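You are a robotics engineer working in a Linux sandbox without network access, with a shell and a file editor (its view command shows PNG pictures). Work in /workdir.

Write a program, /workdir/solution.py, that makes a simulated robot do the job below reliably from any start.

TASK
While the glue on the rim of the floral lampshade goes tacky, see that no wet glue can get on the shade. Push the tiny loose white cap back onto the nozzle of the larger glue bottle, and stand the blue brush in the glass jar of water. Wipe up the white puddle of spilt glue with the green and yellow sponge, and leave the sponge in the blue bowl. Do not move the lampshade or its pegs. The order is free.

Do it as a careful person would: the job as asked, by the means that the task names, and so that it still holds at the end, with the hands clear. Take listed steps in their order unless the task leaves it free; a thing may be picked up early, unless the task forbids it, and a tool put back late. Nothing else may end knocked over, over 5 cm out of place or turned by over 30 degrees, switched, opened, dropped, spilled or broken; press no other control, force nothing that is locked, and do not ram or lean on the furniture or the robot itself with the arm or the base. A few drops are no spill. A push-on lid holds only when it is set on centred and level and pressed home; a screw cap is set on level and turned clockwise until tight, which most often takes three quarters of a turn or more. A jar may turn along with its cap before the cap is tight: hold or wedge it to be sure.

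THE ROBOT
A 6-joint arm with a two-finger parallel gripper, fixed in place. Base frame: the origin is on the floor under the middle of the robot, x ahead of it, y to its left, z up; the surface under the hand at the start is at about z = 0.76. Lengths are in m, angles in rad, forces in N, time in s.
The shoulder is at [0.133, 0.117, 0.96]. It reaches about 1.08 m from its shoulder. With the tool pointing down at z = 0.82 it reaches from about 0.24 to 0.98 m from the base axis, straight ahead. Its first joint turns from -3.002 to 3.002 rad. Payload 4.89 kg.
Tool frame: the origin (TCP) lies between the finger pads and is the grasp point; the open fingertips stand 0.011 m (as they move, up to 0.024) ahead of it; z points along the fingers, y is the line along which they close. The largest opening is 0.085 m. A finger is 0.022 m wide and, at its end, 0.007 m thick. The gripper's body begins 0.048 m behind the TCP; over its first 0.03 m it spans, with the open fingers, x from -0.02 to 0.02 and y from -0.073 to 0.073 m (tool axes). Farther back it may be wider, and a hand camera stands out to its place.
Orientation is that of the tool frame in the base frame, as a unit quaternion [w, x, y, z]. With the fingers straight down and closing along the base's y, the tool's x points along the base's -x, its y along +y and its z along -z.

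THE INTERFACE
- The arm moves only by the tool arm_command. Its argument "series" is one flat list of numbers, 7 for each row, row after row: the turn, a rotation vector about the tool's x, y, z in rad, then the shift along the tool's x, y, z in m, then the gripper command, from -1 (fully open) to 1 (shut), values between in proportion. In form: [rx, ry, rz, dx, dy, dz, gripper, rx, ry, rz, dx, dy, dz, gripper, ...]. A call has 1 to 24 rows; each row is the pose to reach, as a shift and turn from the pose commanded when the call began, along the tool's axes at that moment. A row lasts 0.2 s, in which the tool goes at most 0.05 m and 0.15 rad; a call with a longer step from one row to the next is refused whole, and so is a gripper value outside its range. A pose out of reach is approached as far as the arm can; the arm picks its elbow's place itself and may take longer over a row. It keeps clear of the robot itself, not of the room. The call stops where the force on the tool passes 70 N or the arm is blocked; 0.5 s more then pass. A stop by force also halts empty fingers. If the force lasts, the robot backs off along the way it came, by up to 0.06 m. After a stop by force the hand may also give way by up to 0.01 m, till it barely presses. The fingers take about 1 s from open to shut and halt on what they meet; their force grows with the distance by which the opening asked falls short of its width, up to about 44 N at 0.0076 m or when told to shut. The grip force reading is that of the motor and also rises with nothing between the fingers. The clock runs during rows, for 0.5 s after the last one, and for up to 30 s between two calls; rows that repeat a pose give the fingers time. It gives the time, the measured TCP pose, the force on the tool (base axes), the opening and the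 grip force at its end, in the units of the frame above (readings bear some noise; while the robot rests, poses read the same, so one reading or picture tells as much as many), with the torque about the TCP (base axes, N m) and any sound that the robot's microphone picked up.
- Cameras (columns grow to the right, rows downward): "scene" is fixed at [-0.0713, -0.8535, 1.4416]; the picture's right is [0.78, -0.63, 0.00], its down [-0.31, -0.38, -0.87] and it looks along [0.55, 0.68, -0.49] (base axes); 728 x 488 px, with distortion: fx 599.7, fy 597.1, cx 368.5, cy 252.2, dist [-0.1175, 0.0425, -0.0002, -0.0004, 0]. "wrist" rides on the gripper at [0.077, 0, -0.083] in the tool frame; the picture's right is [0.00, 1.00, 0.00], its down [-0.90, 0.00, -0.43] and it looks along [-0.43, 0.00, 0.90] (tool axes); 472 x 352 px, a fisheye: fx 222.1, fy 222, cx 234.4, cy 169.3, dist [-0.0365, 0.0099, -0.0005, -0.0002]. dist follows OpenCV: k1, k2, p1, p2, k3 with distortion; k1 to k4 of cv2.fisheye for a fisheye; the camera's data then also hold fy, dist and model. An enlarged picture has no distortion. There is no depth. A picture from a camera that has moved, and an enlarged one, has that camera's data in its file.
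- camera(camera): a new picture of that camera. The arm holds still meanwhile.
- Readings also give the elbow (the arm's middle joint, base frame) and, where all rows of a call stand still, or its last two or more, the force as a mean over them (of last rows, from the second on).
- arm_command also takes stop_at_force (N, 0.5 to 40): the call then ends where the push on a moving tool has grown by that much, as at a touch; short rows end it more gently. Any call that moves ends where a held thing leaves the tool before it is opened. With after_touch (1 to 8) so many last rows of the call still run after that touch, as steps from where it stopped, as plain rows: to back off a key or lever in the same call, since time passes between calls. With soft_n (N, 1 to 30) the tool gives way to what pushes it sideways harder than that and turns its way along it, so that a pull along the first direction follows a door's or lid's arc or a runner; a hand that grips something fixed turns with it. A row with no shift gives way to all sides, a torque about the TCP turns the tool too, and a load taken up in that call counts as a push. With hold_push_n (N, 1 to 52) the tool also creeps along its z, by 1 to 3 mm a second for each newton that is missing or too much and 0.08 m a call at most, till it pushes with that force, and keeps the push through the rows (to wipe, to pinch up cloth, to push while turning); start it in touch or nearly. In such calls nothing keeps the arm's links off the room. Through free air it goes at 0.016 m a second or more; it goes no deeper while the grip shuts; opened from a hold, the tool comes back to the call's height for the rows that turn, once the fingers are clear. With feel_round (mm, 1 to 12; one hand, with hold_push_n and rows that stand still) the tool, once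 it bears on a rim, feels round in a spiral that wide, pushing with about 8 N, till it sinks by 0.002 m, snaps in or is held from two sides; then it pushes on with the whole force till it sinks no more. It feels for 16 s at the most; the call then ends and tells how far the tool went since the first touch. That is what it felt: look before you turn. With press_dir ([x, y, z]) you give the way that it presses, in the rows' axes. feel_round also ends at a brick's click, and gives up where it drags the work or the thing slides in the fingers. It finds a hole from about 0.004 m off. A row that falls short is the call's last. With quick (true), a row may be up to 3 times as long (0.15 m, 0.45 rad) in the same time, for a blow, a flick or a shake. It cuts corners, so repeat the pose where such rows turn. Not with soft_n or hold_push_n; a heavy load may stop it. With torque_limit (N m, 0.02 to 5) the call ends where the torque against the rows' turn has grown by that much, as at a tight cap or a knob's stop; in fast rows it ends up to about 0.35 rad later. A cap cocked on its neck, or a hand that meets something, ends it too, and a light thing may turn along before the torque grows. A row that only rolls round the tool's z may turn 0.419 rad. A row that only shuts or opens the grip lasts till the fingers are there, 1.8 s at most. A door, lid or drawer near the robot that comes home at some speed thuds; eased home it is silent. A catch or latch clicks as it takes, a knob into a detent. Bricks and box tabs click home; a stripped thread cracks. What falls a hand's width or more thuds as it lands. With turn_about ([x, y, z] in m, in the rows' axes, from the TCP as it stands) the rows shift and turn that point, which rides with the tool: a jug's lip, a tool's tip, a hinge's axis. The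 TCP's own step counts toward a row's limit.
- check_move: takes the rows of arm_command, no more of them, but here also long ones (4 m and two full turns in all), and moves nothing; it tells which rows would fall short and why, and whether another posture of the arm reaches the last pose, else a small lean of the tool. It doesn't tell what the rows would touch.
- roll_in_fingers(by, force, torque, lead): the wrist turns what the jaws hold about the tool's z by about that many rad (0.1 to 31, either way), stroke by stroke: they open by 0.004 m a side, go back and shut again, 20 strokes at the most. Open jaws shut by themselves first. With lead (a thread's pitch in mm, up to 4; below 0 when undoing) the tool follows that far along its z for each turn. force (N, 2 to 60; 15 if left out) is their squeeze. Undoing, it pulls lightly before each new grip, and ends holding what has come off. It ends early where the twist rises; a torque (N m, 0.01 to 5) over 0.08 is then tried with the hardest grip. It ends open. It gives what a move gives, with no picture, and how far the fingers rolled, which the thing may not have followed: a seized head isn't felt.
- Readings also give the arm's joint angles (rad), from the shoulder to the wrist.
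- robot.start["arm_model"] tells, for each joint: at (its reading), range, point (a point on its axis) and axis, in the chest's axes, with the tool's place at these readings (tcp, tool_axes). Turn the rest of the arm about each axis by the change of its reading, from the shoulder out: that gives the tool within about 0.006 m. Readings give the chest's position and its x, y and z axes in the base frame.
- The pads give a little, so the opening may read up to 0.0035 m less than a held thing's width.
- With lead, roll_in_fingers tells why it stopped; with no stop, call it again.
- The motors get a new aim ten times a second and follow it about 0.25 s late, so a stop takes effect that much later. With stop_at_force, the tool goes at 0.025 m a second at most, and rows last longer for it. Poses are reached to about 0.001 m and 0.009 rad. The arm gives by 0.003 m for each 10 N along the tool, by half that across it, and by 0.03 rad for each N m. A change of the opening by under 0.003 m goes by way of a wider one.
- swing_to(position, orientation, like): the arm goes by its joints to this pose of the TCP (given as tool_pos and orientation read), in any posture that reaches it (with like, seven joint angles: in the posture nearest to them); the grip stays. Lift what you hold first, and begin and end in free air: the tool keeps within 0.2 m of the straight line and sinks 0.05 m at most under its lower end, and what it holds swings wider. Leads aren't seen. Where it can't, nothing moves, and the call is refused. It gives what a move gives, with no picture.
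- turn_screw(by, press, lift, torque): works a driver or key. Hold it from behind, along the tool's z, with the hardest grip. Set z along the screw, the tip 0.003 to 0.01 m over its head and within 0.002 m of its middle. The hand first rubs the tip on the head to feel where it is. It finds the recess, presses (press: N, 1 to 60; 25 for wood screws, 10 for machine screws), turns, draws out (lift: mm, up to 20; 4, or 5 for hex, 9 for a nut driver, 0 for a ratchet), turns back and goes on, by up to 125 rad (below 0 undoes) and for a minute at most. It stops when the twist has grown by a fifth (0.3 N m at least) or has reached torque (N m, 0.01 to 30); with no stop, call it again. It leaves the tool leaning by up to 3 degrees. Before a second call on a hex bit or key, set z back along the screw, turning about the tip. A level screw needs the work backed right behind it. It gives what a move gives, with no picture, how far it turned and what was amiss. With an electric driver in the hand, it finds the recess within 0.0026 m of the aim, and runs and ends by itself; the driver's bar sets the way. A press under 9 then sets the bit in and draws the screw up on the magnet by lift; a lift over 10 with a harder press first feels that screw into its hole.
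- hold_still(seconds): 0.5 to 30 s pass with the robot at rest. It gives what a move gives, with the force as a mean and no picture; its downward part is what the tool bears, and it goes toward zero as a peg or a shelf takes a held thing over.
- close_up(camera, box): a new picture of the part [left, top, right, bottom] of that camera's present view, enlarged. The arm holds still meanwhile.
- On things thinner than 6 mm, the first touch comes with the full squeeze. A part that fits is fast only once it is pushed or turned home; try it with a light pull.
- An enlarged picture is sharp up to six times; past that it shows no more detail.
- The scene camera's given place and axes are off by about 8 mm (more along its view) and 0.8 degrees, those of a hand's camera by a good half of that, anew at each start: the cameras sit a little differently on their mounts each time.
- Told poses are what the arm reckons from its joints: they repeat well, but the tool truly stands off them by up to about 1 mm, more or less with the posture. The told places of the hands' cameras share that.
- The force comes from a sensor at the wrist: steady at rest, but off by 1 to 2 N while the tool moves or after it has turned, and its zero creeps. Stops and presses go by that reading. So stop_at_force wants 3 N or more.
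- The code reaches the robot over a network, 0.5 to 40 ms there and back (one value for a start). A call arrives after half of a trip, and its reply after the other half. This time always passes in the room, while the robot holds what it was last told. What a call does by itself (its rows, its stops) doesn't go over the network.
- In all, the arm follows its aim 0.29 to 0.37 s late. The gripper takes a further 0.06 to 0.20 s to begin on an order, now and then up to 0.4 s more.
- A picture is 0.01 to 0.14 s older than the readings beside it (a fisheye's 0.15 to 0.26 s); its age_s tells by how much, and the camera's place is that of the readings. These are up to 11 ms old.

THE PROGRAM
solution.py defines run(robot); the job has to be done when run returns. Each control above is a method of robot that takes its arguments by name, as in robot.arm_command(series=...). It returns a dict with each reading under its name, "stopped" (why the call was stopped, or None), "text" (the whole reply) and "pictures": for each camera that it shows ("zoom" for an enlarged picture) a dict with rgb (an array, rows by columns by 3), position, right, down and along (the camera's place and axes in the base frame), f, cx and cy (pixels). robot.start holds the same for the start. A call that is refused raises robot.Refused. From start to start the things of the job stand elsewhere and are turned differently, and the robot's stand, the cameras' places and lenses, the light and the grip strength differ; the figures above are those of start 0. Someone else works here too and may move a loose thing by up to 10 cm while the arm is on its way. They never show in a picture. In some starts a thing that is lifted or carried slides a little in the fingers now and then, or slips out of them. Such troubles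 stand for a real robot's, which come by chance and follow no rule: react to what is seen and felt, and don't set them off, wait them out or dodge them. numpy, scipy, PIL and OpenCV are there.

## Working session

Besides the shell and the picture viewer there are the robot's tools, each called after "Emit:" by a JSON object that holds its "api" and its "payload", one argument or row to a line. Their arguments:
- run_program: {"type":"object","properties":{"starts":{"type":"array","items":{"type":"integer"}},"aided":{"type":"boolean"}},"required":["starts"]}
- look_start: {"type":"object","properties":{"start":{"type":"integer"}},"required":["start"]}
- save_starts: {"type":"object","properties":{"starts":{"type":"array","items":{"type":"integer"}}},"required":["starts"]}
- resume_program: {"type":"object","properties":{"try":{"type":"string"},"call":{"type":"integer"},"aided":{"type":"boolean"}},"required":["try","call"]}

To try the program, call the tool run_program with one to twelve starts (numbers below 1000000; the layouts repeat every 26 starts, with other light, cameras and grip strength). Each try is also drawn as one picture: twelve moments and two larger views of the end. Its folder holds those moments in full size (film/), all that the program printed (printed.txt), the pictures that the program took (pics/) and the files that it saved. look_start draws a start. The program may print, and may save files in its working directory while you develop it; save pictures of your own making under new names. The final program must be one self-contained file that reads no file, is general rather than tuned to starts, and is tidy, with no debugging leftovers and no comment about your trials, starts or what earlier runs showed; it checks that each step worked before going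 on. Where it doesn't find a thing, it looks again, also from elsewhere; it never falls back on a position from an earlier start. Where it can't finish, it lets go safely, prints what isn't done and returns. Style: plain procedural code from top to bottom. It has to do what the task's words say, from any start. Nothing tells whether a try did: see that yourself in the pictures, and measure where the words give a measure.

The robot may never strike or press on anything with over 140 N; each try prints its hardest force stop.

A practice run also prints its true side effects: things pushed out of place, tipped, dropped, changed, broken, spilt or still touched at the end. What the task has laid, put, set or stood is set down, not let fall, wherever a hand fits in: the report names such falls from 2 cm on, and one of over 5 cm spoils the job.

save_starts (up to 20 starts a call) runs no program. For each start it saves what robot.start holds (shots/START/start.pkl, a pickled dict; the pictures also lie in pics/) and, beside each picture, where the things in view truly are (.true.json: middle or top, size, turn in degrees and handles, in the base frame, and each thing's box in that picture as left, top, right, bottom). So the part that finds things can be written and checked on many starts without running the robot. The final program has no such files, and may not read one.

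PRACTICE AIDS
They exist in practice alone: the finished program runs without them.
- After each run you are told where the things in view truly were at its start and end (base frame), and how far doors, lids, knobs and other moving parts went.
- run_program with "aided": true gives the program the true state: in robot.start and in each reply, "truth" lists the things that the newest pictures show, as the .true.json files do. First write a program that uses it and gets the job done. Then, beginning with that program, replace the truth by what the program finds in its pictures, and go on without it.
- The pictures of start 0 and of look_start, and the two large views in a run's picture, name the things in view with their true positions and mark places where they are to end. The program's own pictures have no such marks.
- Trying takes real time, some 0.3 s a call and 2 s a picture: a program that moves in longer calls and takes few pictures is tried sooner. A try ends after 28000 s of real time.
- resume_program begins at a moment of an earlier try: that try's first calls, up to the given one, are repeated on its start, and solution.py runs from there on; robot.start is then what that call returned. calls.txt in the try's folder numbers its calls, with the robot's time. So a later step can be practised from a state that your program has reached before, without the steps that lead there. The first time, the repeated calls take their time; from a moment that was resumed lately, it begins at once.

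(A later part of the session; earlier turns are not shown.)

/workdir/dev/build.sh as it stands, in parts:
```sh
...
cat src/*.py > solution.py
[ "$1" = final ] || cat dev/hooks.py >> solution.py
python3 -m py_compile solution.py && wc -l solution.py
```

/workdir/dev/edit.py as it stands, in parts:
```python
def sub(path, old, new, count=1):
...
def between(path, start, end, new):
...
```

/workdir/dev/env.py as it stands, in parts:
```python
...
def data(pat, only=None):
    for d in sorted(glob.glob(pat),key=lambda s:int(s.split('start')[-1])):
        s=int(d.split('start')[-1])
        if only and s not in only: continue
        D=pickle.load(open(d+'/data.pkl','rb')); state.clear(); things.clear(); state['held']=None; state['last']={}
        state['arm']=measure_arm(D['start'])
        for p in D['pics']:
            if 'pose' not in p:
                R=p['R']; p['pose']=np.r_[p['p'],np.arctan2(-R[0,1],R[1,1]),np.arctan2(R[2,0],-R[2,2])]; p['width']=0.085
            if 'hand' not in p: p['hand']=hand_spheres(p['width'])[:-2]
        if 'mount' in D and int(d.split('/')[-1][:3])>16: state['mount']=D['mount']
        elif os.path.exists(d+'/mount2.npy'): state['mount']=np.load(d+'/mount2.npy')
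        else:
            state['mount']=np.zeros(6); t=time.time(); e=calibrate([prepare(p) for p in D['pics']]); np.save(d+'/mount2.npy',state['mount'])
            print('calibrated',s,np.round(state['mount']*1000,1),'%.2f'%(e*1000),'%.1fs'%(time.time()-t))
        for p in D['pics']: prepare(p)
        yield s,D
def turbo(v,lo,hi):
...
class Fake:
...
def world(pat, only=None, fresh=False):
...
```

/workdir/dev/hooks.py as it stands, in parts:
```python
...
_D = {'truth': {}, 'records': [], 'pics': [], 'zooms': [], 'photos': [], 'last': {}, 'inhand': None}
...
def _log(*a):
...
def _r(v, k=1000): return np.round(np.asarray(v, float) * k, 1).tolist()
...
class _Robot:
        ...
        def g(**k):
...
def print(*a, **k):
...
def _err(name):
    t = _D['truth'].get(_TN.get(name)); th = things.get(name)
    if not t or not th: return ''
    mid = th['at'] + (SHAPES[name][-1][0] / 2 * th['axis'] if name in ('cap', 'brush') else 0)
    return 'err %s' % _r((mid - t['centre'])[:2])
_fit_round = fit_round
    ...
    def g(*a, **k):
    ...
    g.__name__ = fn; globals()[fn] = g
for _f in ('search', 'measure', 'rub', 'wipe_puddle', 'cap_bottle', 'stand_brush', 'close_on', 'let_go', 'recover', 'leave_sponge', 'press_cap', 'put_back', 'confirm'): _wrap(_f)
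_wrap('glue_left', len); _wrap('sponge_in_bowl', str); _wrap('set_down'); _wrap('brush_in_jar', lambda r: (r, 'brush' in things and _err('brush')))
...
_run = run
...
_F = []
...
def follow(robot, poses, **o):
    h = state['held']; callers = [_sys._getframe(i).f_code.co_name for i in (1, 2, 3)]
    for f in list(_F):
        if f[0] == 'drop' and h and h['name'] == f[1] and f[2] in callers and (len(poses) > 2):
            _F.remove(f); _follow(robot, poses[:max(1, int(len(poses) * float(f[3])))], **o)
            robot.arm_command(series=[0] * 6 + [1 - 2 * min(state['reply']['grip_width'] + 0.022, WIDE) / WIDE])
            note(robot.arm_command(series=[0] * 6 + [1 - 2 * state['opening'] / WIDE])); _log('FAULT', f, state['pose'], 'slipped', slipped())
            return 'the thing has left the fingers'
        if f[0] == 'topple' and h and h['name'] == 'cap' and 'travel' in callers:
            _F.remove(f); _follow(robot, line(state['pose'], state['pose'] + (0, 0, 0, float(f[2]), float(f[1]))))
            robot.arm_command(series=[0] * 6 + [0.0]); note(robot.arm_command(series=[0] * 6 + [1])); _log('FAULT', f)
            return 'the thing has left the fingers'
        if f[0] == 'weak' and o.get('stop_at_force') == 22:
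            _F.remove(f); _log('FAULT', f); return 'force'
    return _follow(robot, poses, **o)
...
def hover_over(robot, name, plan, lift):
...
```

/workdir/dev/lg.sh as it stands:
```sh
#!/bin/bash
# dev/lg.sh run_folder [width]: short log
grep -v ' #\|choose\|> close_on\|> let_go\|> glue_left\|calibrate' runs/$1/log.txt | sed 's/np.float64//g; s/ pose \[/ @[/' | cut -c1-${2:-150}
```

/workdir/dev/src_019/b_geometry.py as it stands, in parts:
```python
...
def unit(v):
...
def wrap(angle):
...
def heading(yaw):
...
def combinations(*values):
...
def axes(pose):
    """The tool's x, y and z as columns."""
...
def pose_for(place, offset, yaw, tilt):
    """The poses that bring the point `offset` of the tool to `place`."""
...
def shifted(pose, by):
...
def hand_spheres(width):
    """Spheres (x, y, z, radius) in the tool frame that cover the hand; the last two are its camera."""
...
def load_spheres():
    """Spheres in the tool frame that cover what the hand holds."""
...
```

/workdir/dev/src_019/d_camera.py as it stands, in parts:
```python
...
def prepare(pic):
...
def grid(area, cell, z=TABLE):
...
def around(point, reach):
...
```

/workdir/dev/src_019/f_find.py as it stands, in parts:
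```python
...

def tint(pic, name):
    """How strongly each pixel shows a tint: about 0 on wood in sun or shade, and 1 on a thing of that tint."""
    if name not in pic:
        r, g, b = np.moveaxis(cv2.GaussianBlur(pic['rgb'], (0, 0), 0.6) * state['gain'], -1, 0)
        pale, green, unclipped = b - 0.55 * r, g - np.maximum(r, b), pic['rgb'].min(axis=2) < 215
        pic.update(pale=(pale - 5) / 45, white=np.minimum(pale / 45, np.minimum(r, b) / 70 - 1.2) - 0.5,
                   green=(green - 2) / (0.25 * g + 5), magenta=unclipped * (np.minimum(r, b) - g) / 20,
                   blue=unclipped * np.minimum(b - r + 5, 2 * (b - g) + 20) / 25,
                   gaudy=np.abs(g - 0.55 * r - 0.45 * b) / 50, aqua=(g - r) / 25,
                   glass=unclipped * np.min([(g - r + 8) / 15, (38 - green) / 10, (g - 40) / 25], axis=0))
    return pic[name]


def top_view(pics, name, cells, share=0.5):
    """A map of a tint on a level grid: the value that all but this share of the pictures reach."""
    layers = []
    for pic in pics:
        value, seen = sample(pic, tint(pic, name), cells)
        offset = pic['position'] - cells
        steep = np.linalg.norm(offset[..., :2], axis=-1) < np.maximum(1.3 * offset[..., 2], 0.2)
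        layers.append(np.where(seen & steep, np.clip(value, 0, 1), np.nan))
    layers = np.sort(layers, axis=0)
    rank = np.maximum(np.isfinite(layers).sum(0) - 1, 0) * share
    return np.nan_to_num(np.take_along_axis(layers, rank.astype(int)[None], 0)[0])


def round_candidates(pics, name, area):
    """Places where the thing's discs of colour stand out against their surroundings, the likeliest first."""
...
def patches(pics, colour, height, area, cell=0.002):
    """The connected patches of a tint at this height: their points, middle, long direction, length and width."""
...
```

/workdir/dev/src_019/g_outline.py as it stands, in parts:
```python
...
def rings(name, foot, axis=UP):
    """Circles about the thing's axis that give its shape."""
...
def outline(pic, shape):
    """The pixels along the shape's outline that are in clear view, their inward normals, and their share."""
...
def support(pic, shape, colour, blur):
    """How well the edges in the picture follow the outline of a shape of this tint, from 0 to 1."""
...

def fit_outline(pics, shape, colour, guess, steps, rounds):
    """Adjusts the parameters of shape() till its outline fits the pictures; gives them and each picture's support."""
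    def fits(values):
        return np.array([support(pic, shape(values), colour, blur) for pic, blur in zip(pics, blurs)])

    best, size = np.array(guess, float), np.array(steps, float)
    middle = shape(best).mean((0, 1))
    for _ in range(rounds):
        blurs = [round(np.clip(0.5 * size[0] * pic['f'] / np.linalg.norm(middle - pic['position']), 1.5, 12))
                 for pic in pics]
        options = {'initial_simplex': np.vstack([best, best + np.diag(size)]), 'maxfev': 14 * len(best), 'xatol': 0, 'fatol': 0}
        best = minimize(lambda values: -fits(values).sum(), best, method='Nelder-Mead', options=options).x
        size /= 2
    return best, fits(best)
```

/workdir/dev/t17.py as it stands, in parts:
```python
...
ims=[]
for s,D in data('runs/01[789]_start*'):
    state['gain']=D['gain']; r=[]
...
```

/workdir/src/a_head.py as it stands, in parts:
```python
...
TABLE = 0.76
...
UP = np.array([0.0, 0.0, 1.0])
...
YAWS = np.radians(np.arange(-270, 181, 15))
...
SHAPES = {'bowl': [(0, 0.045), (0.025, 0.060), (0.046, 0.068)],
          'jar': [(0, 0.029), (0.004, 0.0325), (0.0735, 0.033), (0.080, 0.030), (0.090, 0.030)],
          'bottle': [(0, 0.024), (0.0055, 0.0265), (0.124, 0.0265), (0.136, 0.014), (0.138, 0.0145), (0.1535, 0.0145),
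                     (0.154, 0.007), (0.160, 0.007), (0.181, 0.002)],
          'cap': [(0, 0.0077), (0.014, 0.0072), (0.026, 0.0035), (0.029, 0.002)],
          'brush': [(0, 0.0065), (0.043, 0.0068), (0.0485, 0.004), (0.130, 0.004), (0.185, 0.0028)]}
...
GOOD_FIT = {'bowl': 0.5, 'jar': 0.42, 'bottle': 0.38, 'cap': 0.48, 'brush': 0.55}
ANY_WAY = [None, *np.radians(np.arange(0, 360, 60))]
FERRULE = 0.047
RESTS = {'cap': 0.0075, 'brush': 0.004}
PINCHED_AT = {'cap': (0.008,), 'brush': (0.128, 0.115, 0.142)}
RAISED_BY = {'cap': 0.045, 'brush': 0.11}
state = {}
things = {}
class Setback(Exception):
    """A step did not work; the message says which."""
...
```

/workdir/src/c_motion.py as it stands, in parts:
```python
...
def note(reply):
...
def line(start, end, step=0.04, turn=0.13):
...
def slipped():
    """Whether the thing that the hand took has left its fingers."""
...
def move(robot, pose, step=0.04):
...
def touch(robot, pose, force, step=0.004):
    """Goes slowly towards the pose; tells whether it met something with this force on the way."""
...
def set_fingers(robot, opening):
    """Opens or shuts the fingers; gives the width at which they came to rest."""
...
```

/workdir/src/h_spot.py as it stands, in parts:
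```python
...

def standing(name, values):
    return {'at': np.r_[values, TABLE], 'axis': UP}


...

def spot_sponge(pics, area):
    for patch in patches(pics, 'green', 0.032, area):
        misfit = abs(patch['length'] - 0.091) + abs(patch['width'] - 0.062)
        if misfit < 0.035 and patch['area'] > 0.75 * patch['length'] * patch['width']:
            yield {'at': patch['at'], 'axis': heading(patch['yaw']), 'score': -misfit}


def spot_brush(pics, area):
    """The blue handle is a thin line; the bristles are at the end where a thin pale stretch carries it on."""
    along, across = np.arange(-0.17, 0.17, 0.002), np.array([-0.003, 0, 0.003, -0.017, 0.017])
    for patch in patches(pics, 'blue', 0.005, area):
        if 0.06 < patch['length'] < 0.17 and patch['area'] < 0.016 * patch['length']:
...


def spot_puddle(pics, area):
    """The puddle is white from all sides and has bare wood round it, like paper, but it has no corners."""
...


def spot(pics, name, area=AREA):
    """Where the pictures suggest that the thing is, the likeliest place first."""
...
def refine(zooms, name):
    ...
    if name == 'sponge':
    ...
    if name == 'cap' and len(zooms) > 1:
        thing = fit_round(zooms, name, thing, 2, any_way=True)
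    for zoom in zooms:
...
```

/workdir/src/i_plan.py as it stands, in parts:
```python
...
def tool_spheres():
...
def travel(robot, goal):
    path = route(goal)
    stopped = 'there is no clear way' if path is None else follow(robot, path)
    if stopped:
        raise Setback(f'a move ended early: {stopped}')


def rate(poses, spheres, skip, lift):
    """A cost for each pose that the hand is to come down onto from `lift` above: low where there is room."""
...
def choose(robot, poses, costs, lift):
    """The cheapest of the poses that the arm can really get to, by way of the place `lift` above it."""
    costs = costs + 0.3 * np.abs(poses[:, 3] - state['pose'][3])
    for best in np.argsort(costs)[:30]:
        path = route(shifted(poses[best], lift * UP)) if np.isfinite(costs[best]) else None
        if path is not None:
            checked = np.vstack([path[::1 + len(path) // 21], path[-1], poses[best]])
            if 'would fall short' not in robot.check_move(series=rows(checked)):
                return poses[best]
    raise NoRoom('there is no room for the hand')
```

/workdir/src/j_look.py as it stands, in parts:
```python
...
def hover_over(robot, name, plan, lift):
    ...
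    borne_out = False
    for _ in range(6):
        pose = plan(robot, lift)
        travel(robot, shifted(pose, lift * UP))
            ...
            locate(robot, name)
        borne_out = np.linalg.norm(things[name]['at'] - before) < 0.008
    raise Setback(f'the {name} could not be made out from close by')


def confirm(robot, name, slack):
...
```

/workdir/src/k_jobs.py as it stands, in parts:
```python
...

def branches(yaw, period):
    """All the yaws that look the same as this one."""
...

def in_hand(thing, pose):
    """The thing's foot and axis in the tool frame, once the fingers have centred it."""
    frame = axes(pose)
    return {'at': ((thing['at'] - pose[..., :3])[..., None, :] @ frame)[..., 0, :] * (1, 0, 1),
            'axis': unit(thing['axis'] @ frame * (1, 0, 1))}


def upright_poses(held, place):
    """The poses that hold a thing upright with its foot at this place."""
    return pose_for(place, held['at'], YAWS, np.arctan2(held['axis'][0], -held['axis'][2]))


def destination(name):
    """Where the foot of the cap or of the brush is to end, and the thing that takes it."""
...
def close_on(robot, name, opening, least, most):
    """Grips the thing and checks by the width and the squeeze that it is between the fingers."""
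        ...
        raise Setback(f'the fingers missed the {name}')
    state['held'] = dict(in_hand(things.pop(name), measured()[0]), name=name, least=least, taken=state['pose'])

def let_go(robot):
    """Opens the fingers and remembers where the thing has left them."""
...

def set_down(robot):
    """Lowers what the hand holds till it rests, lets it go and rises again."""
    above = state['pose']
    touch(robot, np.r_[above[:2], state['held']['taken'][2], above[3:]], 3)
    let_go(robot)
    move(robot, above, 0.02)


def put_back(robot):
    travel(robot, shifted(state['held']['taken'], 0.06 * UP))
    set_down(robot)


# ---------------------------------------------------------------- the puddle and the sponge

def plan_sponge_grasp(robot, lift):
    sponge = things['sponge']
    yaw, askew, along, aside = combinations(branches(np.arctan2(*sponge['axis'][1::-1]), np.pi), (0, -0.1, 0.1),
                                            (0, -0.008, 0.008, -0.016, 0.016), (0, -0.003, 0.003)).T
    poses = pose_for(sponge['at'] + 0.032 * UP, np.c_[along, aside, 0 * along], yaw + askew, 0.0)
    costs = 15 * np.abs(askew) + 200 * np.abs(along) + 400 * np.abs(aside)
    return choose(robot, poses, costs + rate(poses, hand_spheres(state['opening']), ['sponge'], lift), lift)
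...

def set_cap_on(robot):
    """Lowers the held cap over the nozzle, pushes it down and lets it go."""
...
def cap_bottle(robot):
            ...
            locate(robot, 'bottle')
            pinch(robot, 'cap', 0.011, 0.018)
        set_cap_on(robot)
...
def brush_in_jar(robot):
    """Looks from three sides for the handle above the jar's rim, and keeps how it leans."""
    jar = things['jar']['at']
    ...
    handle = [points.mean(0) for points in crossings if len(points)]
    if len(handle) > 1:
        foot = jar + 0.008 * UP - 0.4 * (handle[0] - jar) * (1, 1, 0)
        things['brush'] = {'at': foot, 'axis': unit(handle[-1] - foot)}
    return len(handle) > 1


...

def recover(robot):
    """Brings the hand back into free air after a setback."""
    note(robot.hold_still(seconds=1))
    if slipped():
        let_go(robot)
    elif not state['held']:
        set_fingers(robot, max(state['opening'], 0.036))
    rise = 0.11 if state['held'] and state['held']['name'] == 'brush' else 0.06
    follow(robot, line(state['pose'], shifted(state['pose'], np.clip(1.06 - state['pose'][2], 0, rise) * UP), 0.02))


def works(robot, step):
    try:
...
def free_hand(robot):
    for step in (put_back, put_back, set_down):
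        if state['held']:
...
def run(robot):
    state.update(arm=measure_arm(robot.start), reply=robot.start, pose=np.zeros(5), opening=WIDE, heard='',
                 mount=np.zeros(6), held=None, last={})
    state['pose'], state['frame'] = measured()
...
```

View /workdir/runs/021_start25/film.png

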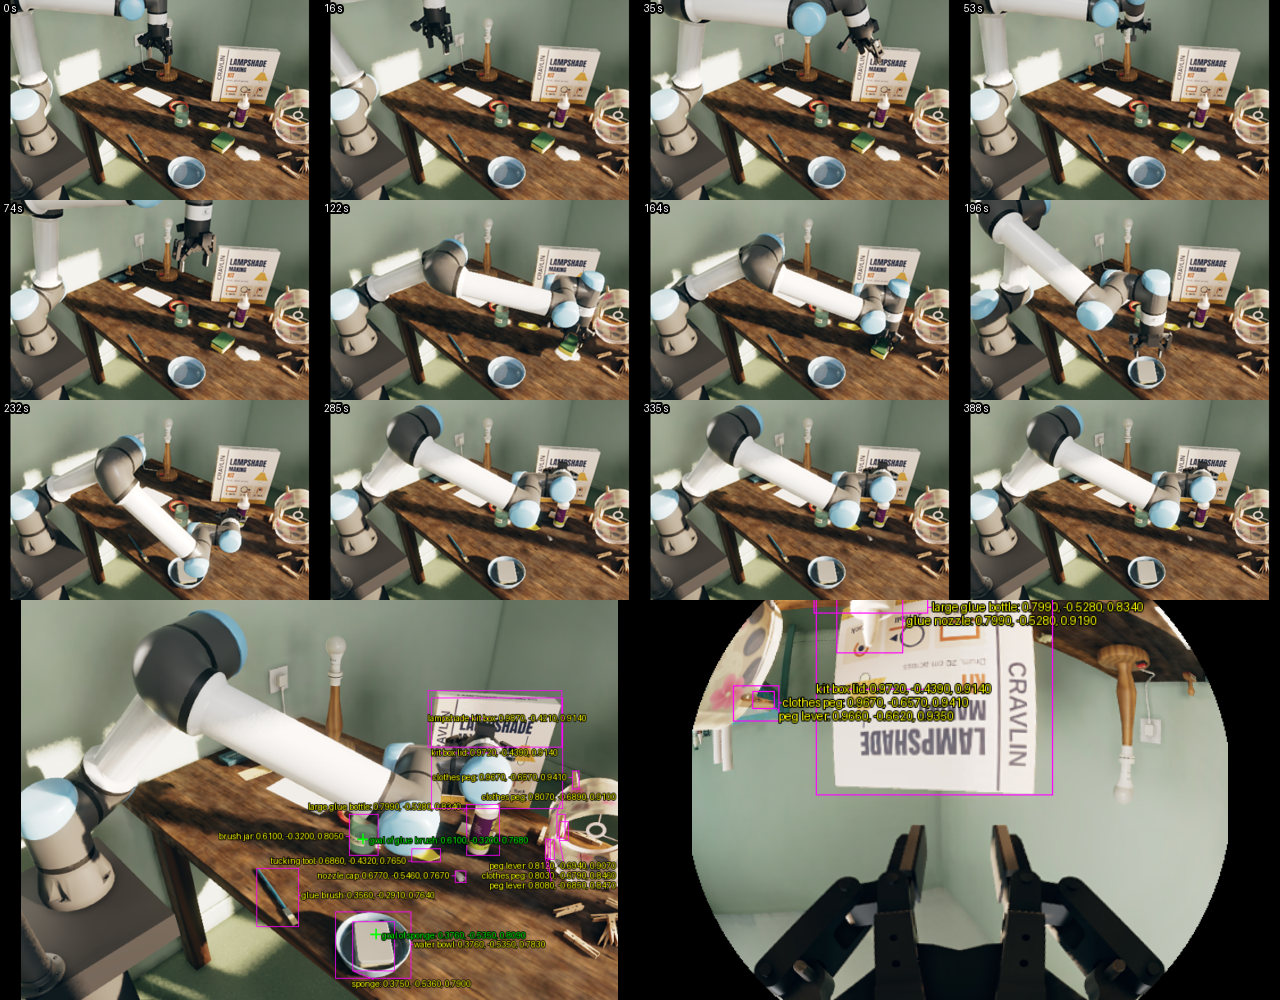

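```bash
cd /workdir; cat > dev/t20.py <<'E'
exec(open('/workdir/dev/env.py').read())
from PIL import Image
fs=sorted(glob.glob('runs/021_start25/film/*.png')); a,b=[np.array(Image.open(f).convert('RGB')) for f in (fs[0],fs[-1])]; print(a.shape)
h,w=a.shape[:2]; box=(slice(int(h*.35),int(h*.95)),slice(int(w*.78),w))
top=np.hstack([cv2.resize(x[box],(300,500)) for x in (a,b,np.clip(3*np.abs(a.astype(int)-b),0,255).astype(np.uint8))])
for s,D in data('runs/021_start9'):
    state['gain']=D['gain']
    r=[r for r in D['records'] if r['name']=='sponge' and len(r['zooms'])==1 and r['zooms'][0]['pose'][2]<0.8]
    ims=[]
    for x in (r[0],r[1]):
        p=prepare(dict(x['zooms'][0])); c=grid(around(x['before']['at'],0.075),0.002,TABLE+0.032)
        ims+= [cv2.resize(p['rgb'][:,110:360],(225,300)),cv2.resize(turbo(top_view([p],'green',c),0,1),(225,300),interpolation=0)]
Image.fromarray(np.vstack([top,np.hstack(ims)])).save('dev/m.png')
E
python3 dev/t20.py
```

```text
(400, 640, 3)
```

View /workdir/dev/m.png

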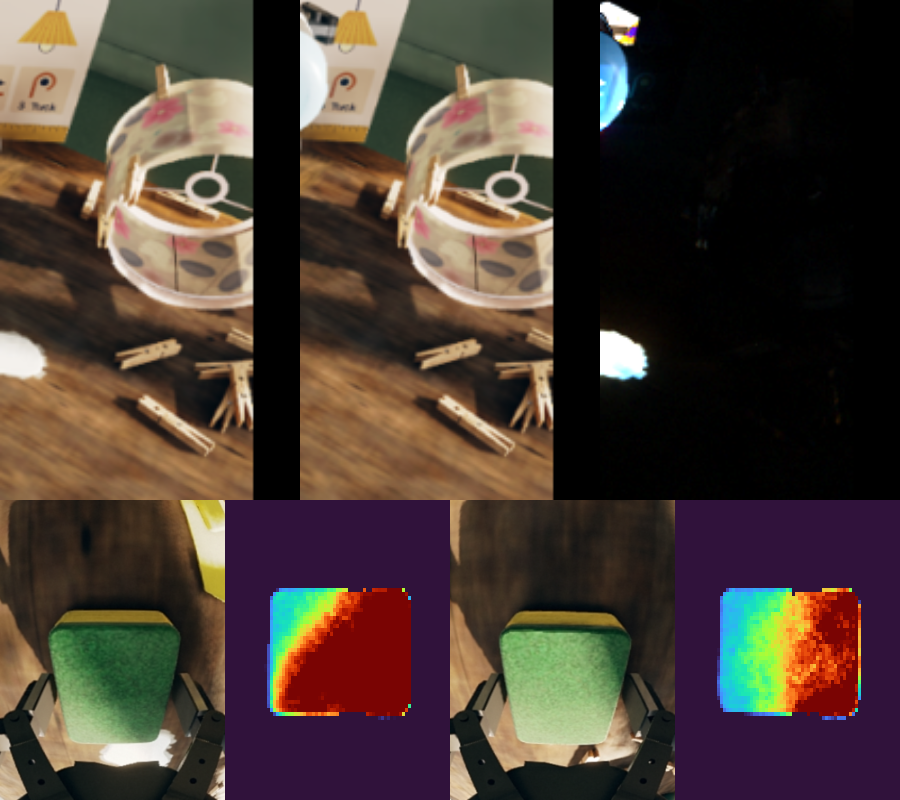

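```bash
cd /workdir; sed -n '/FAULT ..slide/,/> search/p' runs/021_start8/log.txt | grep -v 'choose' | sed 's/: the force on the tool.*//' | cut -c1-190; dev/lg.sh 021_start9 170 | sed -n '/FAULT ..topple/,/> stand_brush/p'; cat > dev/t21.py <<'E'
exec(open('/workdir/dev/env.py').read())
src=open('src/f_find.py').read(); src=src[src.index('def tint'):src.index('def top_view')]
K=(0.25,0.15,0.1,0.06); res={k:[] for k in K}
for pat in ('runs/01[789]_start*','runs/02[01]_start*'):
  for s,D in data(pat):
    state['gain']=D['gain']
    R=[(r['zooms'],r['truth']['sponge']['centre']) for r in D['records'] if r['name']=='sponge' and np.linalg.norm((r['before']['at']-r['truth']['sponge']['centre'])[:2])<0.02][:3]
    for k in K:
        exec(src.replace('0.25 * g','%f * g'%k))
        for zs,c in R+[(D['pics'],D['truth']['sponge']['centre'])]:
            f=spot([prepare({a:b for a,b in z.items() if a!='green'}) if len(zs)<3 else {a:b for a,b in z.items() if a!='green'} for z in zs],'sponge',around(c,0.1))
            res[k].append((np.linalg.norm((f[0]['at']-c)[:2]),-f[0]['score']) if f else (1,1))
for k in K:
    r=np.array(res[k])*1000; print(k,len(r),'err',np.round(np.sort(r[:,0])[-6:]),'misfit',np.round(np.sort(r[:,1])[-6:]),np.median(r,0).round(1))
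E
python3 dev/t21.py
```

```text
 221.1 FAULT ['slide', 'cap', '0', '0', '10']
 221.1   #169 rows 16 [0.7937, -0.1915, 0.9939] F [1.5, 0.2, -0.9] w 0.0 gf 31.2 stopped in row 14: the held thing left the tool; the commanded pose is now the measured one thud
 225.5 !! Setback: a move ended early: the thing has left the fingers
 225.5 > recover
 227.0 > let_go
 227.0   #172 rows 1 [0.792, -0.1944, 0.9929] F [1.3, -1.3, -1.5] w 0.03 gf 0.0  
 228.5   #173 rows 3 [0.7918, -0.1945, 1.0525] F [1.4, -1.7, -1.8] w 0.03 gf 0.0  
 229.8 > cap_bottle
 229.8 > measure bottle
 229.8   #175 rows 3 [0.9049, -0.1743, 1.0821] F [1.1, -1.3, -1.2] w 0.03 gf 0.1  
 232.1   #180 rows 11 [0.845, -0.2073, 1.0677] F [0.0, 0.0, -0.3] w 0.03 gf 0.0  
 236.3 refine bottle 2 True [0.75 0.66] err [-0.5, 0.5] pose [0.84, -0.21, 1.07, 0.26, -0.7] cpu 0.5
 236.3   #184 rows 1 [0.8453, -0.2075, 1.0675] F [0.4, -0.1, -0.4] w 0.0361 gf 0.0  
 237.8 > search cap
 342.6 FAULT ['topple', '0.8', '0.5']
 342.6 !! Setback: a move ended early: the thing has left the fingers
 342.6 > recover
 345.6     MOVED lampshade kit box [0.937, -0.37, 0.914] -> [0.942, -0.366, 0.915] yaw -52.0 tilt 2 call 320 arm_command
 347.0 > cap_bottle
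 347.0 > measure bottle
 347.0     MOVED lampshade kit box [0.942, -0.366, 0.915] -> [0.937, -0.37, 0.914] yaw -52.0 tilt 0 call 322 arm_command
 355.2 refine bottle 2 True [0.84 0.71] err [-0.6, 1.2] @[0.75, -0.21, 1.08, -1.05, -0.35] cpu 0.5
 356.8 > search cap
 368.2 > measure cap
 380.6 refine cap 2 True [0.91 0.91 0.9 ] err [-1.1, 0.6] @[0.71, -0.35, 0.92, 0.26, -0.35] cpu 2.1
 387.4 refine cap 1 True [0.9] err [0.9, -0.1] @[0.73, -0.34, 0.86, -1.4, 0.7] cpu 0.4
 394.4 > confirm cap 0.012
 395.4 refine cap 1 True [0.89] err [0.9, -0.9] @[0.73, -0.34, 0.79, -1.4, 0.7] cpu 0.3
 403.8     in hand cap off [0.6, -0.5, -0.7] tilt 1 yaw 60.0 hand [-75.0, -50.0] n 372
 403.8 refine bottle 1 True [0.56] err [2.6, -4.4] @[0.75, -0.2, 0.98, -1.31, -0.87] cpu 0.2
 419.5 > press_cap
 424.0 refine bottle 1 True [0.69] err [0.6, 0.6] @[0.76, -0.23, 1.01, -1.31, 0.0] cpu 0.3
 437.3 > stand_brush
0.25 98 err [3. 3. 3. 4. 4. 4.] misfit [11. 11. 11. 11. 11. 13.] [2. 7.]
0.15 98 err [3. 3. 3. 4. 4. 4.] misfit [13. 13. 13. 14. 14. 14.] [2.  7.4]
0.1 98 err [3. 3. 3. 3. 3. 4.] misfit [15. 15. 15. 15. 15. 16.] [2. 9.]
0.06 98 err [2. 3. 3. 3. 3. 3.] misfit [17. 17. 17. 17. 17. 17.] [1.4 9. ]
```

```bash
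cd /workdir; sed -i 's/(green - 2) \/ (0.25 \* g + 5)/(green - 2) \/ (0.1 * g + 5)/' src/f_find.py; dev/lg.sh 021_start8 150 | sed -n '/> search cap/,/> stand_brush/p' | head -9; cat > dev/t22.py <<'E'
exec(open('/workdir/dev/env.py').read())
from PIL import Image
ims=[]
for s,D in data('runs/021_start8'):
    r=[r for r in D['records'] if r['name']=='cap'][-1]; print(r['after'],r['truth']['nozzle cap'])
    ims+=[cv2.resize(z['rgb'],(330,330)) for z in r['zooms']]
    p=[p for p in D['photos'] if p['n']<215][-1]; ims.append(cv2.resize(p['rgb'][:,60:412],(330,330)))
for s,D in data('runs/021_start9'):
    state['gain']=D['gain']
    r=[r for r in D['records'] if r['name']=='bottle' and r['held']][-1]; z=prepare(dict(r['zooms'][0])); im=z['rgb'].copy()
    for at,col in ((r['after']['at'],(255,0,0)),(np.r_[r['truth']['large glue bottle']['centre'][:2],TABLE],(0,255,0))):
        px=outline(z,rings('bottle',at))[0]; im[px[:,1],px[:,0]]=col
    ims.append(cv2.resize(im,(330,330),interpolation=cv2.INTER_AREA)); print(r['before']['at'],r['after']['at'])
    for r in [r for r in D['records'] if r['name']=='sponge' and r['zooms'][0]['pose'][2]<0.8][1:3]:
        c=np.array(r['truth']['sponge']['centre']); print('sponge',spot([prepare(dict(r['zooms'][0]))],'sponge',around(c,0.1))[0]['at']-c)
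Image.fromarray(np.hstack(ims)).save('dev/m.png')
E
python3 dev/t22.py
```

```text
 237.8 > search cap
 249.6 > measure cap
 261.4 refine cap 2 True [0.88 0.93 0.84] err [-0.1, -0.3] @[0.66, -0.16, 0.9, -1.83, -0.7] cpu 1.7
 261.4 !! Setback: there is no room for the hand
 261.4 > recover
 265.9 > cap_bottle
 265.9 > measure bottle
 273.4 refine bottle 2 True [0.69 0.68] err [-0.6, 0.6] @[0.84, -0.21, 1.07, 0.26, -0.7] cpu 0.5
 273.4 !! Setback: there is no room for the hand
{'at': array([ 0.63228449, -0.20838987,  0.7675    ]), 'axis': array([ 0.45554028, -0.89021517, -0.        ]), 'fit': np.float64(0.8745129233859721), 'score': np.float64(0.25080821504457407)} {'name': 'nozzle cap', 'centre': [0.639, -0.221, 0.767], 'size': [0.015, 0.015, 0.029], 'yaw': -153.0, 'tilt': 90, 'foot_top_z': [0.757, 0.778]}
[ 0.75443874 -0.22182635  0.76      ] [ 0.75756113 -0.22741891  0.76      ]
sponge [ 0.00099996  0.00299999 -0.016     ]
sponge [ 0.00099996  0.00299999 -0.016     ]
```

View /workdir/dev/m.png

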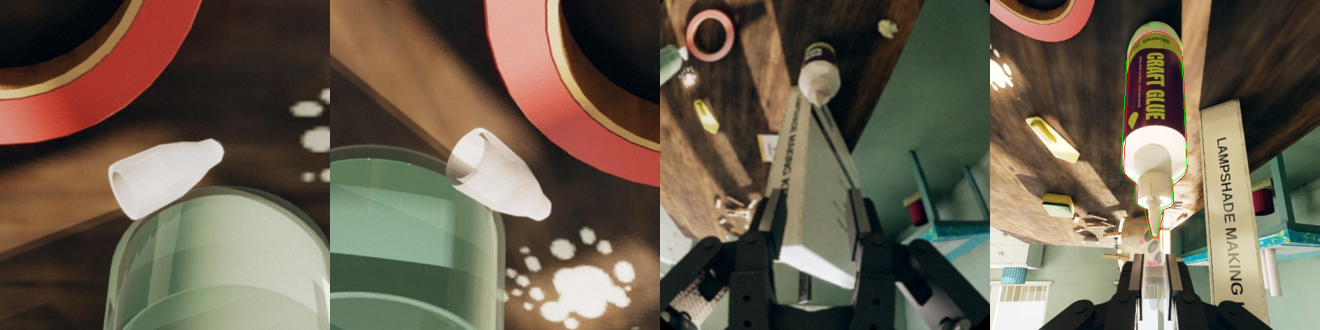

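```bash
cd /workdir; cat > dev/t23.py <<'E'
exec(open('/workdir/dev/env.py').read())
TN = {'bowl': 'water bowl', 'jar': 'brush jar', 'bottle': 'large glue bottle', 'cap': 'nozzle cap'}
rows_=[]
for pat in ('runs/019_start*','runs/02[01]_start*'):
  for s,D in data(pat):
    state['gain']=D['gain']
    for r in D['records']:
        n=r['name']
        if n not in('bottle','jar'): continue
        c=np.array(r['truth'][TN[n]]['centre'])[:2]
        if np.linalg.norm(r['before']['at'][:2]-c)>0.006 or not r['ok']: continue
        for z in r['zooms']:
            z=prepare(dict(z)); o=[]
            for st,k in ((0.0045,5),(0.001125,3)):
                v,f=fit_outline([z],lambda v:rings(n,np.r_[v,TABLE]),'aqua' if n=='jar' else 'pale',r['before']['at'][:2],(st,st),k); o+=[np.linalg.norm(v-c)*1000,f[0]]
            rows_.append((n,s,len(r['zooms']),round(np.degrees(z['pose'][4])),*np.round(o,2)))
for n in('bottle','jar'):
    R=[r for r in rows_ if r[0]==n]; print(n,len(R))
    for r in sorted(R,key=lambda r:-max(r[4],r[6]))[:7]: print('  ',*r[1:])
E
python3 dev/t23.py
```

```text
bottle 78
   9 1 -50 5.11 0.56 1.36 0.57
   3 2 -20 2.92 0.65 2.93 0.65
   3 1 -10 2.21 0.62 2.22 0.62
   9 1 0 1.99 0.86 1.94 0.86
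   15 2 -20 1.77 0.75 1.78 0.74
   9 2 -20 1.72 0.84 1.77 0.84
   9 2 -20 1.71 0.84 1.7 0.84
jar 39
   3 2 -20 2.54 0.68 2.6 0.68
   16 1 -50 2.24 0.69 2.01 0.69
   11 1 -50 2.08 0.73 2.14 0.73
   9 1 -60 2.0 0.74 2.0 0.74
   18 2 -20 1.99 0.74 1.79 0.74
   18 2 -20 1.83 0.75 1.84 0.75
   14 1 -60 1.82 0.85 1.82 0.85
```

```bash
cd /workdir; grep -n "0.1 \* g" src/f_find.py | cut -c1-80; grep -c "any_way" src/h_spot.py; sed -n '/^def plan_pinch/,/^def plan_delivery/p' src/k_jobs.py | head -5; cp -r src dev/src_021
```

```text
16:                   green=(green - 2) / (0.1 * g + 5), magenta=unclipped * (np
5
def plan_pinch(robot, name, lift):
    """A grasp of the cap or the brush that leaves room for the hand both here and where the thing is to go."""
    thing, (place, holder) = things[name], destination(name)
    if thing['axis'][2] > 0.5:
        yaw, tilt, along = combinations(YAWS, np.radians(np.arange(-30, 31, 10)), (0,)).T
```

```bash
cd /workdir; python3 - <<'E'
import sys; sys.path.insert(0,'dev')
from edit import *
sub('src/a_head.py',"ANY_WAY = [None, *np.radians(np.arange(0, 360, 60))]\n","")
sub('src/a_head.py',"'brush': (0.128, 0.115, 0.142)}","'brush': (0.128, 0.115, 0.142, 0.165, 0.08)}")
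between('src/h_spot.py','def standing','def spot_sponge','''def stands(thing):
    return thing['axis'][2] > 0.999


def fit_round(pics, name, thing, rounds):
    """Shifts a round thing over the table, and turns it unless it stands, till it fits the pictures."""
    half = SHAPES[name][-1][0] / 2

    def moved(values):
        axis = Rotation.from_rotvec(sum(values[2:]) * UP).apply(thing['axis'])
        return {'at': thing['at'] + (*values[:2], 0) + half * (thing['axis'] - axis), 'axis': axis}

    steps = (0.0045, 0.0045) if stands(thing) else (0.0045, 0.0045, 0.0045 / half)
    values, fit = fit_outline(pics, lambda values: rings(name, *moved(values).values()),
                              'aqua' if name == 'jar' else 'pale', steps, rounds)
    return dict(moved(values), fit=fit)


def fit_loose_cap(pics, cap):
    """A cap that has been dropped or pushed may stand, or lie any way round."""
    half = SHAPES['cap'][-1][0] / 2
    middle = (cap['at'] + half * cap['axis']) * (1, 1, 0) + TABLE * UP
    ways = [cap, {'at': middle, 'axis': UP}]
    ways += [{'at': middle + RESTS['cap'] * UP - half * axis, 'axis': axis} for axis in heading(np.arange(6) * np.pi / 3)]
    return max((fit_round(pics, 'cap', way, 2) for way in ways), key=lambda way: way['fit'])


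def spot_round(pics, name, area):
    """Likely places of a round thing, judged by colour and outline in several pictures."""
    for colour, foot in round_candidates(pics, name, area)[:5]:
        views = [pic for pic in pics if outline(pic, rings(name, foot))[2] > 0.7]
        views = sorted(views, key=lambda pic: np.linalg.norm(pic['position'] - foot))[:8]
        if views:
            views, thing = views[::1 + len(views) // 5], {'at': foot, 'axis': UP}
            thing = fit_loose_cap(views, thing) if name == 'cap' and name in state['last'] else fit_round(views, name, thing, 2)
            yield dict(thing, score=colour * thing['fit'] ** 2)


''')
between('src/h_spot.py','def spot_brush','def spot_puddle','''def blue_lines(pics, area):
    """The middle and direction of thin blue lines: flat on the table and, in a few close looks, also propped up."""
    for patch in patches(pics, 'blue', 0.005, area):
        if 0.06 < patch['length'] < 0.17 and patch['area'] < 0.016 * patch['length']:
            yield patch['points'].mean(0), np.linalg.eigh(np.cov(patch['points'].T))[1][:, 2]
    if len(pics) < 5:
        cells = np.array([grid(area, 0.002, TABLE + height) for height in np.arange(-0.008, 0.18, 0.004)])
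        labels, _ = ndimage.label([top_view(pics, 'blue', level, 0) > 0.4 for level in cells], np.ones((3, 3, 3)))
        for label, box in enumerate(ndimage.find_objects(labels), 1):
            points = cells[box][labels[box] == label]
            if len(points) > 60:
                spread, ways = np.linalg.eigh(np.cov(points.T))
                if spread[1] < 0.008 ** 2 and 0.015 ** 2 < spread[2] < 0.05 ** 2 and points[:, 2].mean() > TABLE + 0.007:
                    yield points.mean(0), ways[:, 2]


def spot_brush(pics, area):
    """The blue handle is a thin line; the bristles are at the end where a thin pale stretch carries it on."""
    along, across = np.arange(-0.17, 0.17, 0.002), np.array([-0.003, 0, 0.003, -0.017, 0.017])
    for middle, axis in blue_lines(pics, area):
        for way in (axis, -axis):
            strip = middle + along[:, None, None] * way + across[:, None] * unit(np.cross(UP, way))
            pale, blue = top_view(pics, 'pale', strip), top_view(pics, 'blue', strip)[:, :3].max(1)
            head = pale[:, :3].max(1) - pale[:, 3:].mean(1) - blue
            fits = [head[i:i + 24].mean() + blue[i + 26:i + 90].mean() for i in range(len(along) - 90)]
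            if max(fits) > 1:
                yield {'at': middle + along[np.argmax(fits)] * way, 'axis': way, 'score': max(fits)}


''')
sub('src/h_spot.py',"thing = fit_round(zooms, name, thing, 2, any_way=True)","thing = fit_loose_cap(zooms, thing)")
between('src/g_outline.py','def fit_outline',None,'''def fit_outline(pics, shape, colour, steps, rounds):
    """Adjusts the parameters of shape() from zero till its outline fits the pictures; gives them and how well it fits."""
    def misfit(values):
        return -np.mean([support(pic, shape(values), colour, blur) for pic, blur in zip(pics, blurs)])

    best, size = np.zeros(len(steps)), np.array(steps)
    middle = shape(best).mean((0, 1))
    for _ in range(rounds):
        blurs = [round(np.clip(0.5 * size[0] * pic['f'] / np.linalg.norm(middle - pic['position']), 1.5, 12))
                 for pic in pics]
        options = {'initial_simplex': np.vstack([best, best + np.diag(size)]), 'maxfev': 14 * len(best), 'xatol': 0, 'fatol': 0}
        best = minimize(misfit, best, method='Nelder-Mead', options=options).x
        size /= 2
    return best, -misfit(best)


''')
# planning
sub('src/i_plan.py','''else follow(robot, path)
    if stopped:''','''else follow(robot, path)
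    state['free'] = state['pose'][2]
    if stopped:''')
sub('src/i_plan.py','''    """The cheapest of the poses that the arm can really get to, by way of the place `lift` above it."""
    costs = costs + 0.3 * np.abs(poses[:, 3] - state['pose'][3])
''','''    """The cheapest of the poses that the arm can really get to, by way of the place `lift` above it.

    Where something has gone wrong before, the hand would rather come from another side.
    """
    costs = costs + 0.3 * np.abs(poses[:, 3] - state['pose'][3])
    for failed in state['failed']:
        costs += 2 * np.exp(-wrap(poses[:, 3] - failed[3]) ** 2) * (np.linalg.norm(poses[:, :2] - failed[:2], axis=1) < 0.03)
''')
sub('src/j_look.py','''        borne_out = np.linalg.norm(things[name]['at'] - before) < 0.008
''','''        borne_out = np.linalg.norm(things[name]['at'] - before) < 0.008
        if borne_out and name == 'bottle' and pose[4] < -0.6:
            things[name]['at'] = before  # a flat look tells the distance poorly
''')
between('src/k_jobs.py','def in_hand','def destination','''def in_hand(thing, pose):
    """The thing's foot and axis in the tool frame, once the fingers have centred it."""
    at, axis = (thing['at'] - pose[:3]) @ axes(pose), thing['axis'] @ axes(pose)
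    return {'at': at * (1, 0, 1), 'axis': axis if abs(axis[1]) > 0.7 else unit(axis * (1, 0, 1))}


def lowest(tilt):
    """The height of the TCP at which the shut fingertips just clear the table."""
    return TABLE + 0.001 + 0.024 * np.cos(tilt) + 0.011 * np.abs(np.sin(tilt))


''')
sub('src/k_jobs.py',"least=least, taken=state['pose'])","least=least, tilt=state['pose'][4])")
between('src/k_jobs.py','def set_down','# ---------------------------------------------------------------- the puddle','''def set_down(robot):
    """Lowers what the hand holds till it rests, lets it go and rises again."""
    above = state['pose']
    touch(robot, np.r_[above[:2], lowest(above[4]), above[3:]], 3)
    let_go(robot)
    move(robot, above, 0.02)


def set_aside(robot):
    """Sets what the hand holds down on the barest part of the table."""
    held = state['held']
    tilt = np.arctan(held['axis'][2] / held['axis'][0]) if held['name'] == 'brush' else held['tilt']
    poses = combinations(np.arange(0.40, 0.62, 0.025), np.arange(-0.7, -0.1, 0.025), [lowest(tilt) + 0.02], YAWS[::2], [tilt])
    busy = cKDTree(np.vstack([state['fixed'], state['clutter'].data, *map(surface, things)])[:, :2])
    load = poses[:, None, :3] + load_spheres()[:, :3] @ np.swapaxes(axes(poses), 1, 2)
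    room = np.minimum(busy.query(load[..., :2])[0].min(axis=1), 0.12)
    travel(robot, shifted(choose(robot, poses, rate(poses, tool_spheres(), [], 0.05) - 100 * room, 0.05), 0.05 * UP))
    set_down(robot)


''')
between('src/k_jobs.py','def plan_pinch','def set_cap_on','''def deliveries(name, held):
    """The poses that stand the thing, so held, upright where it is to go, and their costs."""
    place, holder = destination(name)
    poses = pose_for(place, held['at'], YAWS, np.arctan2(held['axis'][0], -held['axis'][2]))
    if held['axis'][1] or abs(poses[0, 4]) > 1.45:
        return poses, np.full(len(poses), np.inf)
    return poses, rate(poses, hand_spheres(0.03), [name] + [holder] * (name == 'cap'), RAISED_BY[name])


def plan_delivery(robot, lift):
    return choose(robot, *deliveries(state['held']['name'], state['held']), lift)


def plan_pinch(robot, name, lift):
    """A grasp of the cap or the brush that leaves room for the hand both here and where the thing is to go.

    Failing that, any grasp will do by which the thing can be taken out into the open.
    """
    thing = things[name]
    if stands(thing):
        yaw, tilt = combinations(YAWS, np.radians(np.arange(-30, 31, 10))).T
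        poses, costs = pose_for(thing['at'], (0, 0, 0.018), yaw, tilt), 3 * np.abs(tilt)
        poses[:, 2] = lowest(tilt) + 0.002
    else:
        askews = (0, -0.2, 0.2, np.pi / 2) if name == 'cap' else (0, -0.2, 0.2)
        tilts = np.radians([-50, -40, -30, -20, -10, 10, 20, 30, 40, 50])
        yaw, askew, tilt, along = combinations(branches(thing['axis']), askews, tilts, PINCHED_AT[name]).T
        along[askew > 1] = SHAPES[name][-1][0] / 2
        place = thing['at'] + np.outer(along, thing['axis'])
        poses = pose_for(place, np.outer(np.sign(tilt), (-0.009, 0, 0)) + (0, 0, 0.022), yaw + askew, tilt)
        poses[:, 2] = lowest(tilt) + np.maximum(place[:, 2] - TABLE - RESTS[name] - 0.004, 0)
        costs = 3 * np.abs(tilt - 0.7) + 30 * np.abs(along - PINCHED_AT[name][0]) + 20 * np.abs(askew)
    costs += rate(poses, hand_spheres(state['opening']), [name], lift)
    later = {}
    for i in np.flatnonzero(np.isfinite(costs)):
        held = in_hand(thing, poses[i])
        kind = tuple(np.round(np.r_[held['at'] / 0.002, held['axis'] / 0.05]))
        if kind not in later:
            later[kind] = min(deliveries(name, held)[1].min(), 50)
        costs[i] += later[kind]
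    return choose(robot, poses, costs, lift)


def pinch(robot, name, least, most):
    set_fingers(robot, 0.036)
    pose = hover_over(robot, name, lambda robot, lift: plan_pinch(robot, name, lift), 0.07)
    above, below, step = (0.03, 0, 0.004) if stands(things[name]) else (0.016, 0.005, 0.002)
    move(robot, shifted(pose, above * UP))
    if touch(robot, shifted(pose, -below * UP), 4, step):
        if state['pose'][2] > pose[2] + 0.003:
            raise Setback(f'the fingers met something on their way down round the {name}')
        pose[2] = state['pose'][2] + 0.001
    move(robot, pose)
    close_on(robot, name, 0.0, least, most)
    move(robot, shifted(pose, 0.06 * UP), 0.03)


''')
sub('src/k_jobs.py',"pinch(robot, 'cap', 0.011, 0.018)","pinch(robot, 'cap', 0.011, 0.031)")
between('src/k_jobs.py','def branches','def in_hand','''def branches(axis):
    """All the yaws at which the fingers close across this axis."""
    yaws = np.arctan2(axis[1], axis[0]) + np.pi * np.arange(-2, 3)
    return yaws[(yaws > YAWS[0]) & (yaws < YAWS[-1])]


''')
sub('src/k_jobs.py',"""combinations(branches(np.arctan2(*sponge['axis'][1::-1]), np.pi), (0, -0.1, 0.1),
                                            (0, -0.008""","""combinations(branches(sponge['axis']), (0, -0.1, 0.1),
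                                            (0, -0.008""")
sub('src/k_jobs.py','''    if len(handle) > 1:
        foot = jar + 0.008 * UP - 0.4 * (handle[0] - jar) * (1, 1, 0)
        things['brush'] = {'at': foot, 'axis': unit(handle[-1] - foot)}
    return len(handle) > 1
''','''    if len(handle) < 3:
        return False
    axis = unit(handle[-1] - handle[0])
    foot = handle[0] - axis * (handle[0][2] - TABLE - 0.005) / axis[2]
    inside = np.linalg.norm(((foot + handle[0]) / 2 - jar)[:2]) < 0.03
    if inside:
        things['brush'] = {'at': foot, 'axis': axis}
    return inside
''')
sub('src/k_jobs.py',"Looks from three sides for the handle above the jar's rim, and keeps how it leans.","Looks from three sides for the handle above the jar's rim; it must lead down into the jar.")
between('src/k_jobs.py','def recover','def works','''def recover(robot):
    """After a setback, opens the fingers unless they hold something and rises to where the hand last travelled."""
    note(robot.hold_still(seconds=1))
    state['failed'].append(state['pose'])
    if slipped():
        let_go(robot)
    elif not state['held']:
        set_fingers(robot, max(state['opening'], 0.036))
    follow(robot, line(state['pose'], shifted(state['pose'], max(state['free'] - state['pose'][2], 0) * UP), 0.02))


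''')
sub('src/k_jobs.py',"(put_back, put_back, set_down)","(set_aside, set_aside, set_down)")
sub('src/k_jobs.py',"    for _ in range(6):\n        held","    for _ in range(8):\n        held")
sub('src/k_jobs.py',"held=None, last={})","held=None, last={}, failed=[], free=TABLE)")
# hooks
sub('dev/hooks.py',"'put_back'","'set_aside'")
between('dev/hooks.py',"        if f[0] == 'topple'","        if f[0] == 'weak'","""        if f[0] == 'place' and h and h['name'] == f[1] and 'travel' in callers:
            _F.remove(f); ref = np.array(_D['truth'][f[2].replace('_', ' ')]['centre']); tgt = np.r_[ref[:2] + (float(f[3]), float(f[4])), TABLE + float(f[5])]
            ps = pose_for(tgt, h['at'] + SHAPES[h['name']][-1][0] / 2 * h['axis'], YAWS, h['tilt'] + float(f[6]))
            travel(robot, choose(robot, ps, rate(ps, hand_spheres(0.03), [], 0) + 5 * np.abs(wrap(YAWS - float(f[7]))), 0))
            robot.arm_command(series=[0] * 6 + [0.0]); robot.hold_still(seconds=1.5); note(robot.arm_command(series=[0] * 6 + [1])); _log('FAULT', f, np.round(state['pose'], 2))
            return 'the thing has left the fingers'
""")
sub('dev/hooks.py',"    try:\n        _run(","""    for f in _F:
        if f[0] == 'skip':
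            for n in f[1:]: globals()[n] = (lambda: lambda robot: None)()
    try:
        _run(""")
sub('dev/hooks.py',"'err %s' % _r((mid - t['centre'])[:2])","'err %s' % _r((mid - t['centre'])[:3 if name in ('cap', 'brush') else 2])")
sub('dev/env.py',"state['last']={}","state['last']={}; state['failed']=[]")
E
dev/build.sh; cat > dev/t24.py <<'E'
exec(open('/workdir/dev/env.py').read())
for s,D in world('runs/021_start8'):
    things['cap']={'at':np.array([0.63228449,-0.20838987,0.7675]),'axis':np.array([0.45554,-0.890215,0])}
    t=time.time(); p=plan_pinch(Fake(),'cap',0.07); print(p.round(3),in_hand(things['cap'],p),time.time()-t)
    state['held']=dict(in_hand(things.pop('cap'),p),name='cap',tilt=p[4]); state['pose']=shifted(p,0.06*UP); state['frame']=axes(p)
    travel=lambda r,g: print('to',g.round(3)); set_down=lambda r:0
    t=time.time(); set_aside(Fake()); print(time.time()-t); state['held']=None
for s,D in world('runs/019_start*',fresh=True):
    TN = {'bowl': 'water bowl', 'jar': 'brush jar', 'bottle': 'large glue bottle', 'cap': 'nozzle cap', 'sponge': 'sponge', 'brush': 'glue brush'}
    e=[np.linalg.norm((things[n]['at']+(0.0925*things[n]['axis'] if n=='brush' else 0)-D['truth'][TN[n]]['centre'])[:2])*1000 for n in TN]
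    t=time.time(); p=plan_pinch(Fake(),'brush',0.07); q=plan_pinch(Fake(),'cap',0.07); print(s,np.round(e,1),p.round(3),q.round(3),'%.1f'%(time.time()-t))
    # in-jar check on the stored last looks
    ph=[prepare(dict(p)) for p in D['photos']]; i=max(k for k,p in enumerate(ph) if p['held']); look_round=lambda *a: ph[i+1:i+4]
    r=brush_in_jar(None); b=things['brush']; print('    ',r,((b['at']+0.0925*b['axis']-ph[i+3]['truth']['glue brush']['centre'])*1000).round(1))
E
python3 dev/t24.py
```

```text
1394 solution.pyTraceback (most recent call last):
  File "/workdir/dev/t24.py", line 4, in <module>
    t=time.time(); p=plan_pinch(Fake(),'cap',0.07); print(p.round(3),in_hand(things['cap'],p),time.time()-t)
                     ~~~~~~~~~~^^^^^^^^^^^^^^^^^^^
  File "/workdir/src/k_jobs.py", line 232, in plan_pinch
    return choose(robot, poses, costs, lift)
  File "/workdir/src/i_plan.py", line 93, in choose
    raise NoRoom('there is no room for the hand')
NoRoom: there is no room for the hand
```

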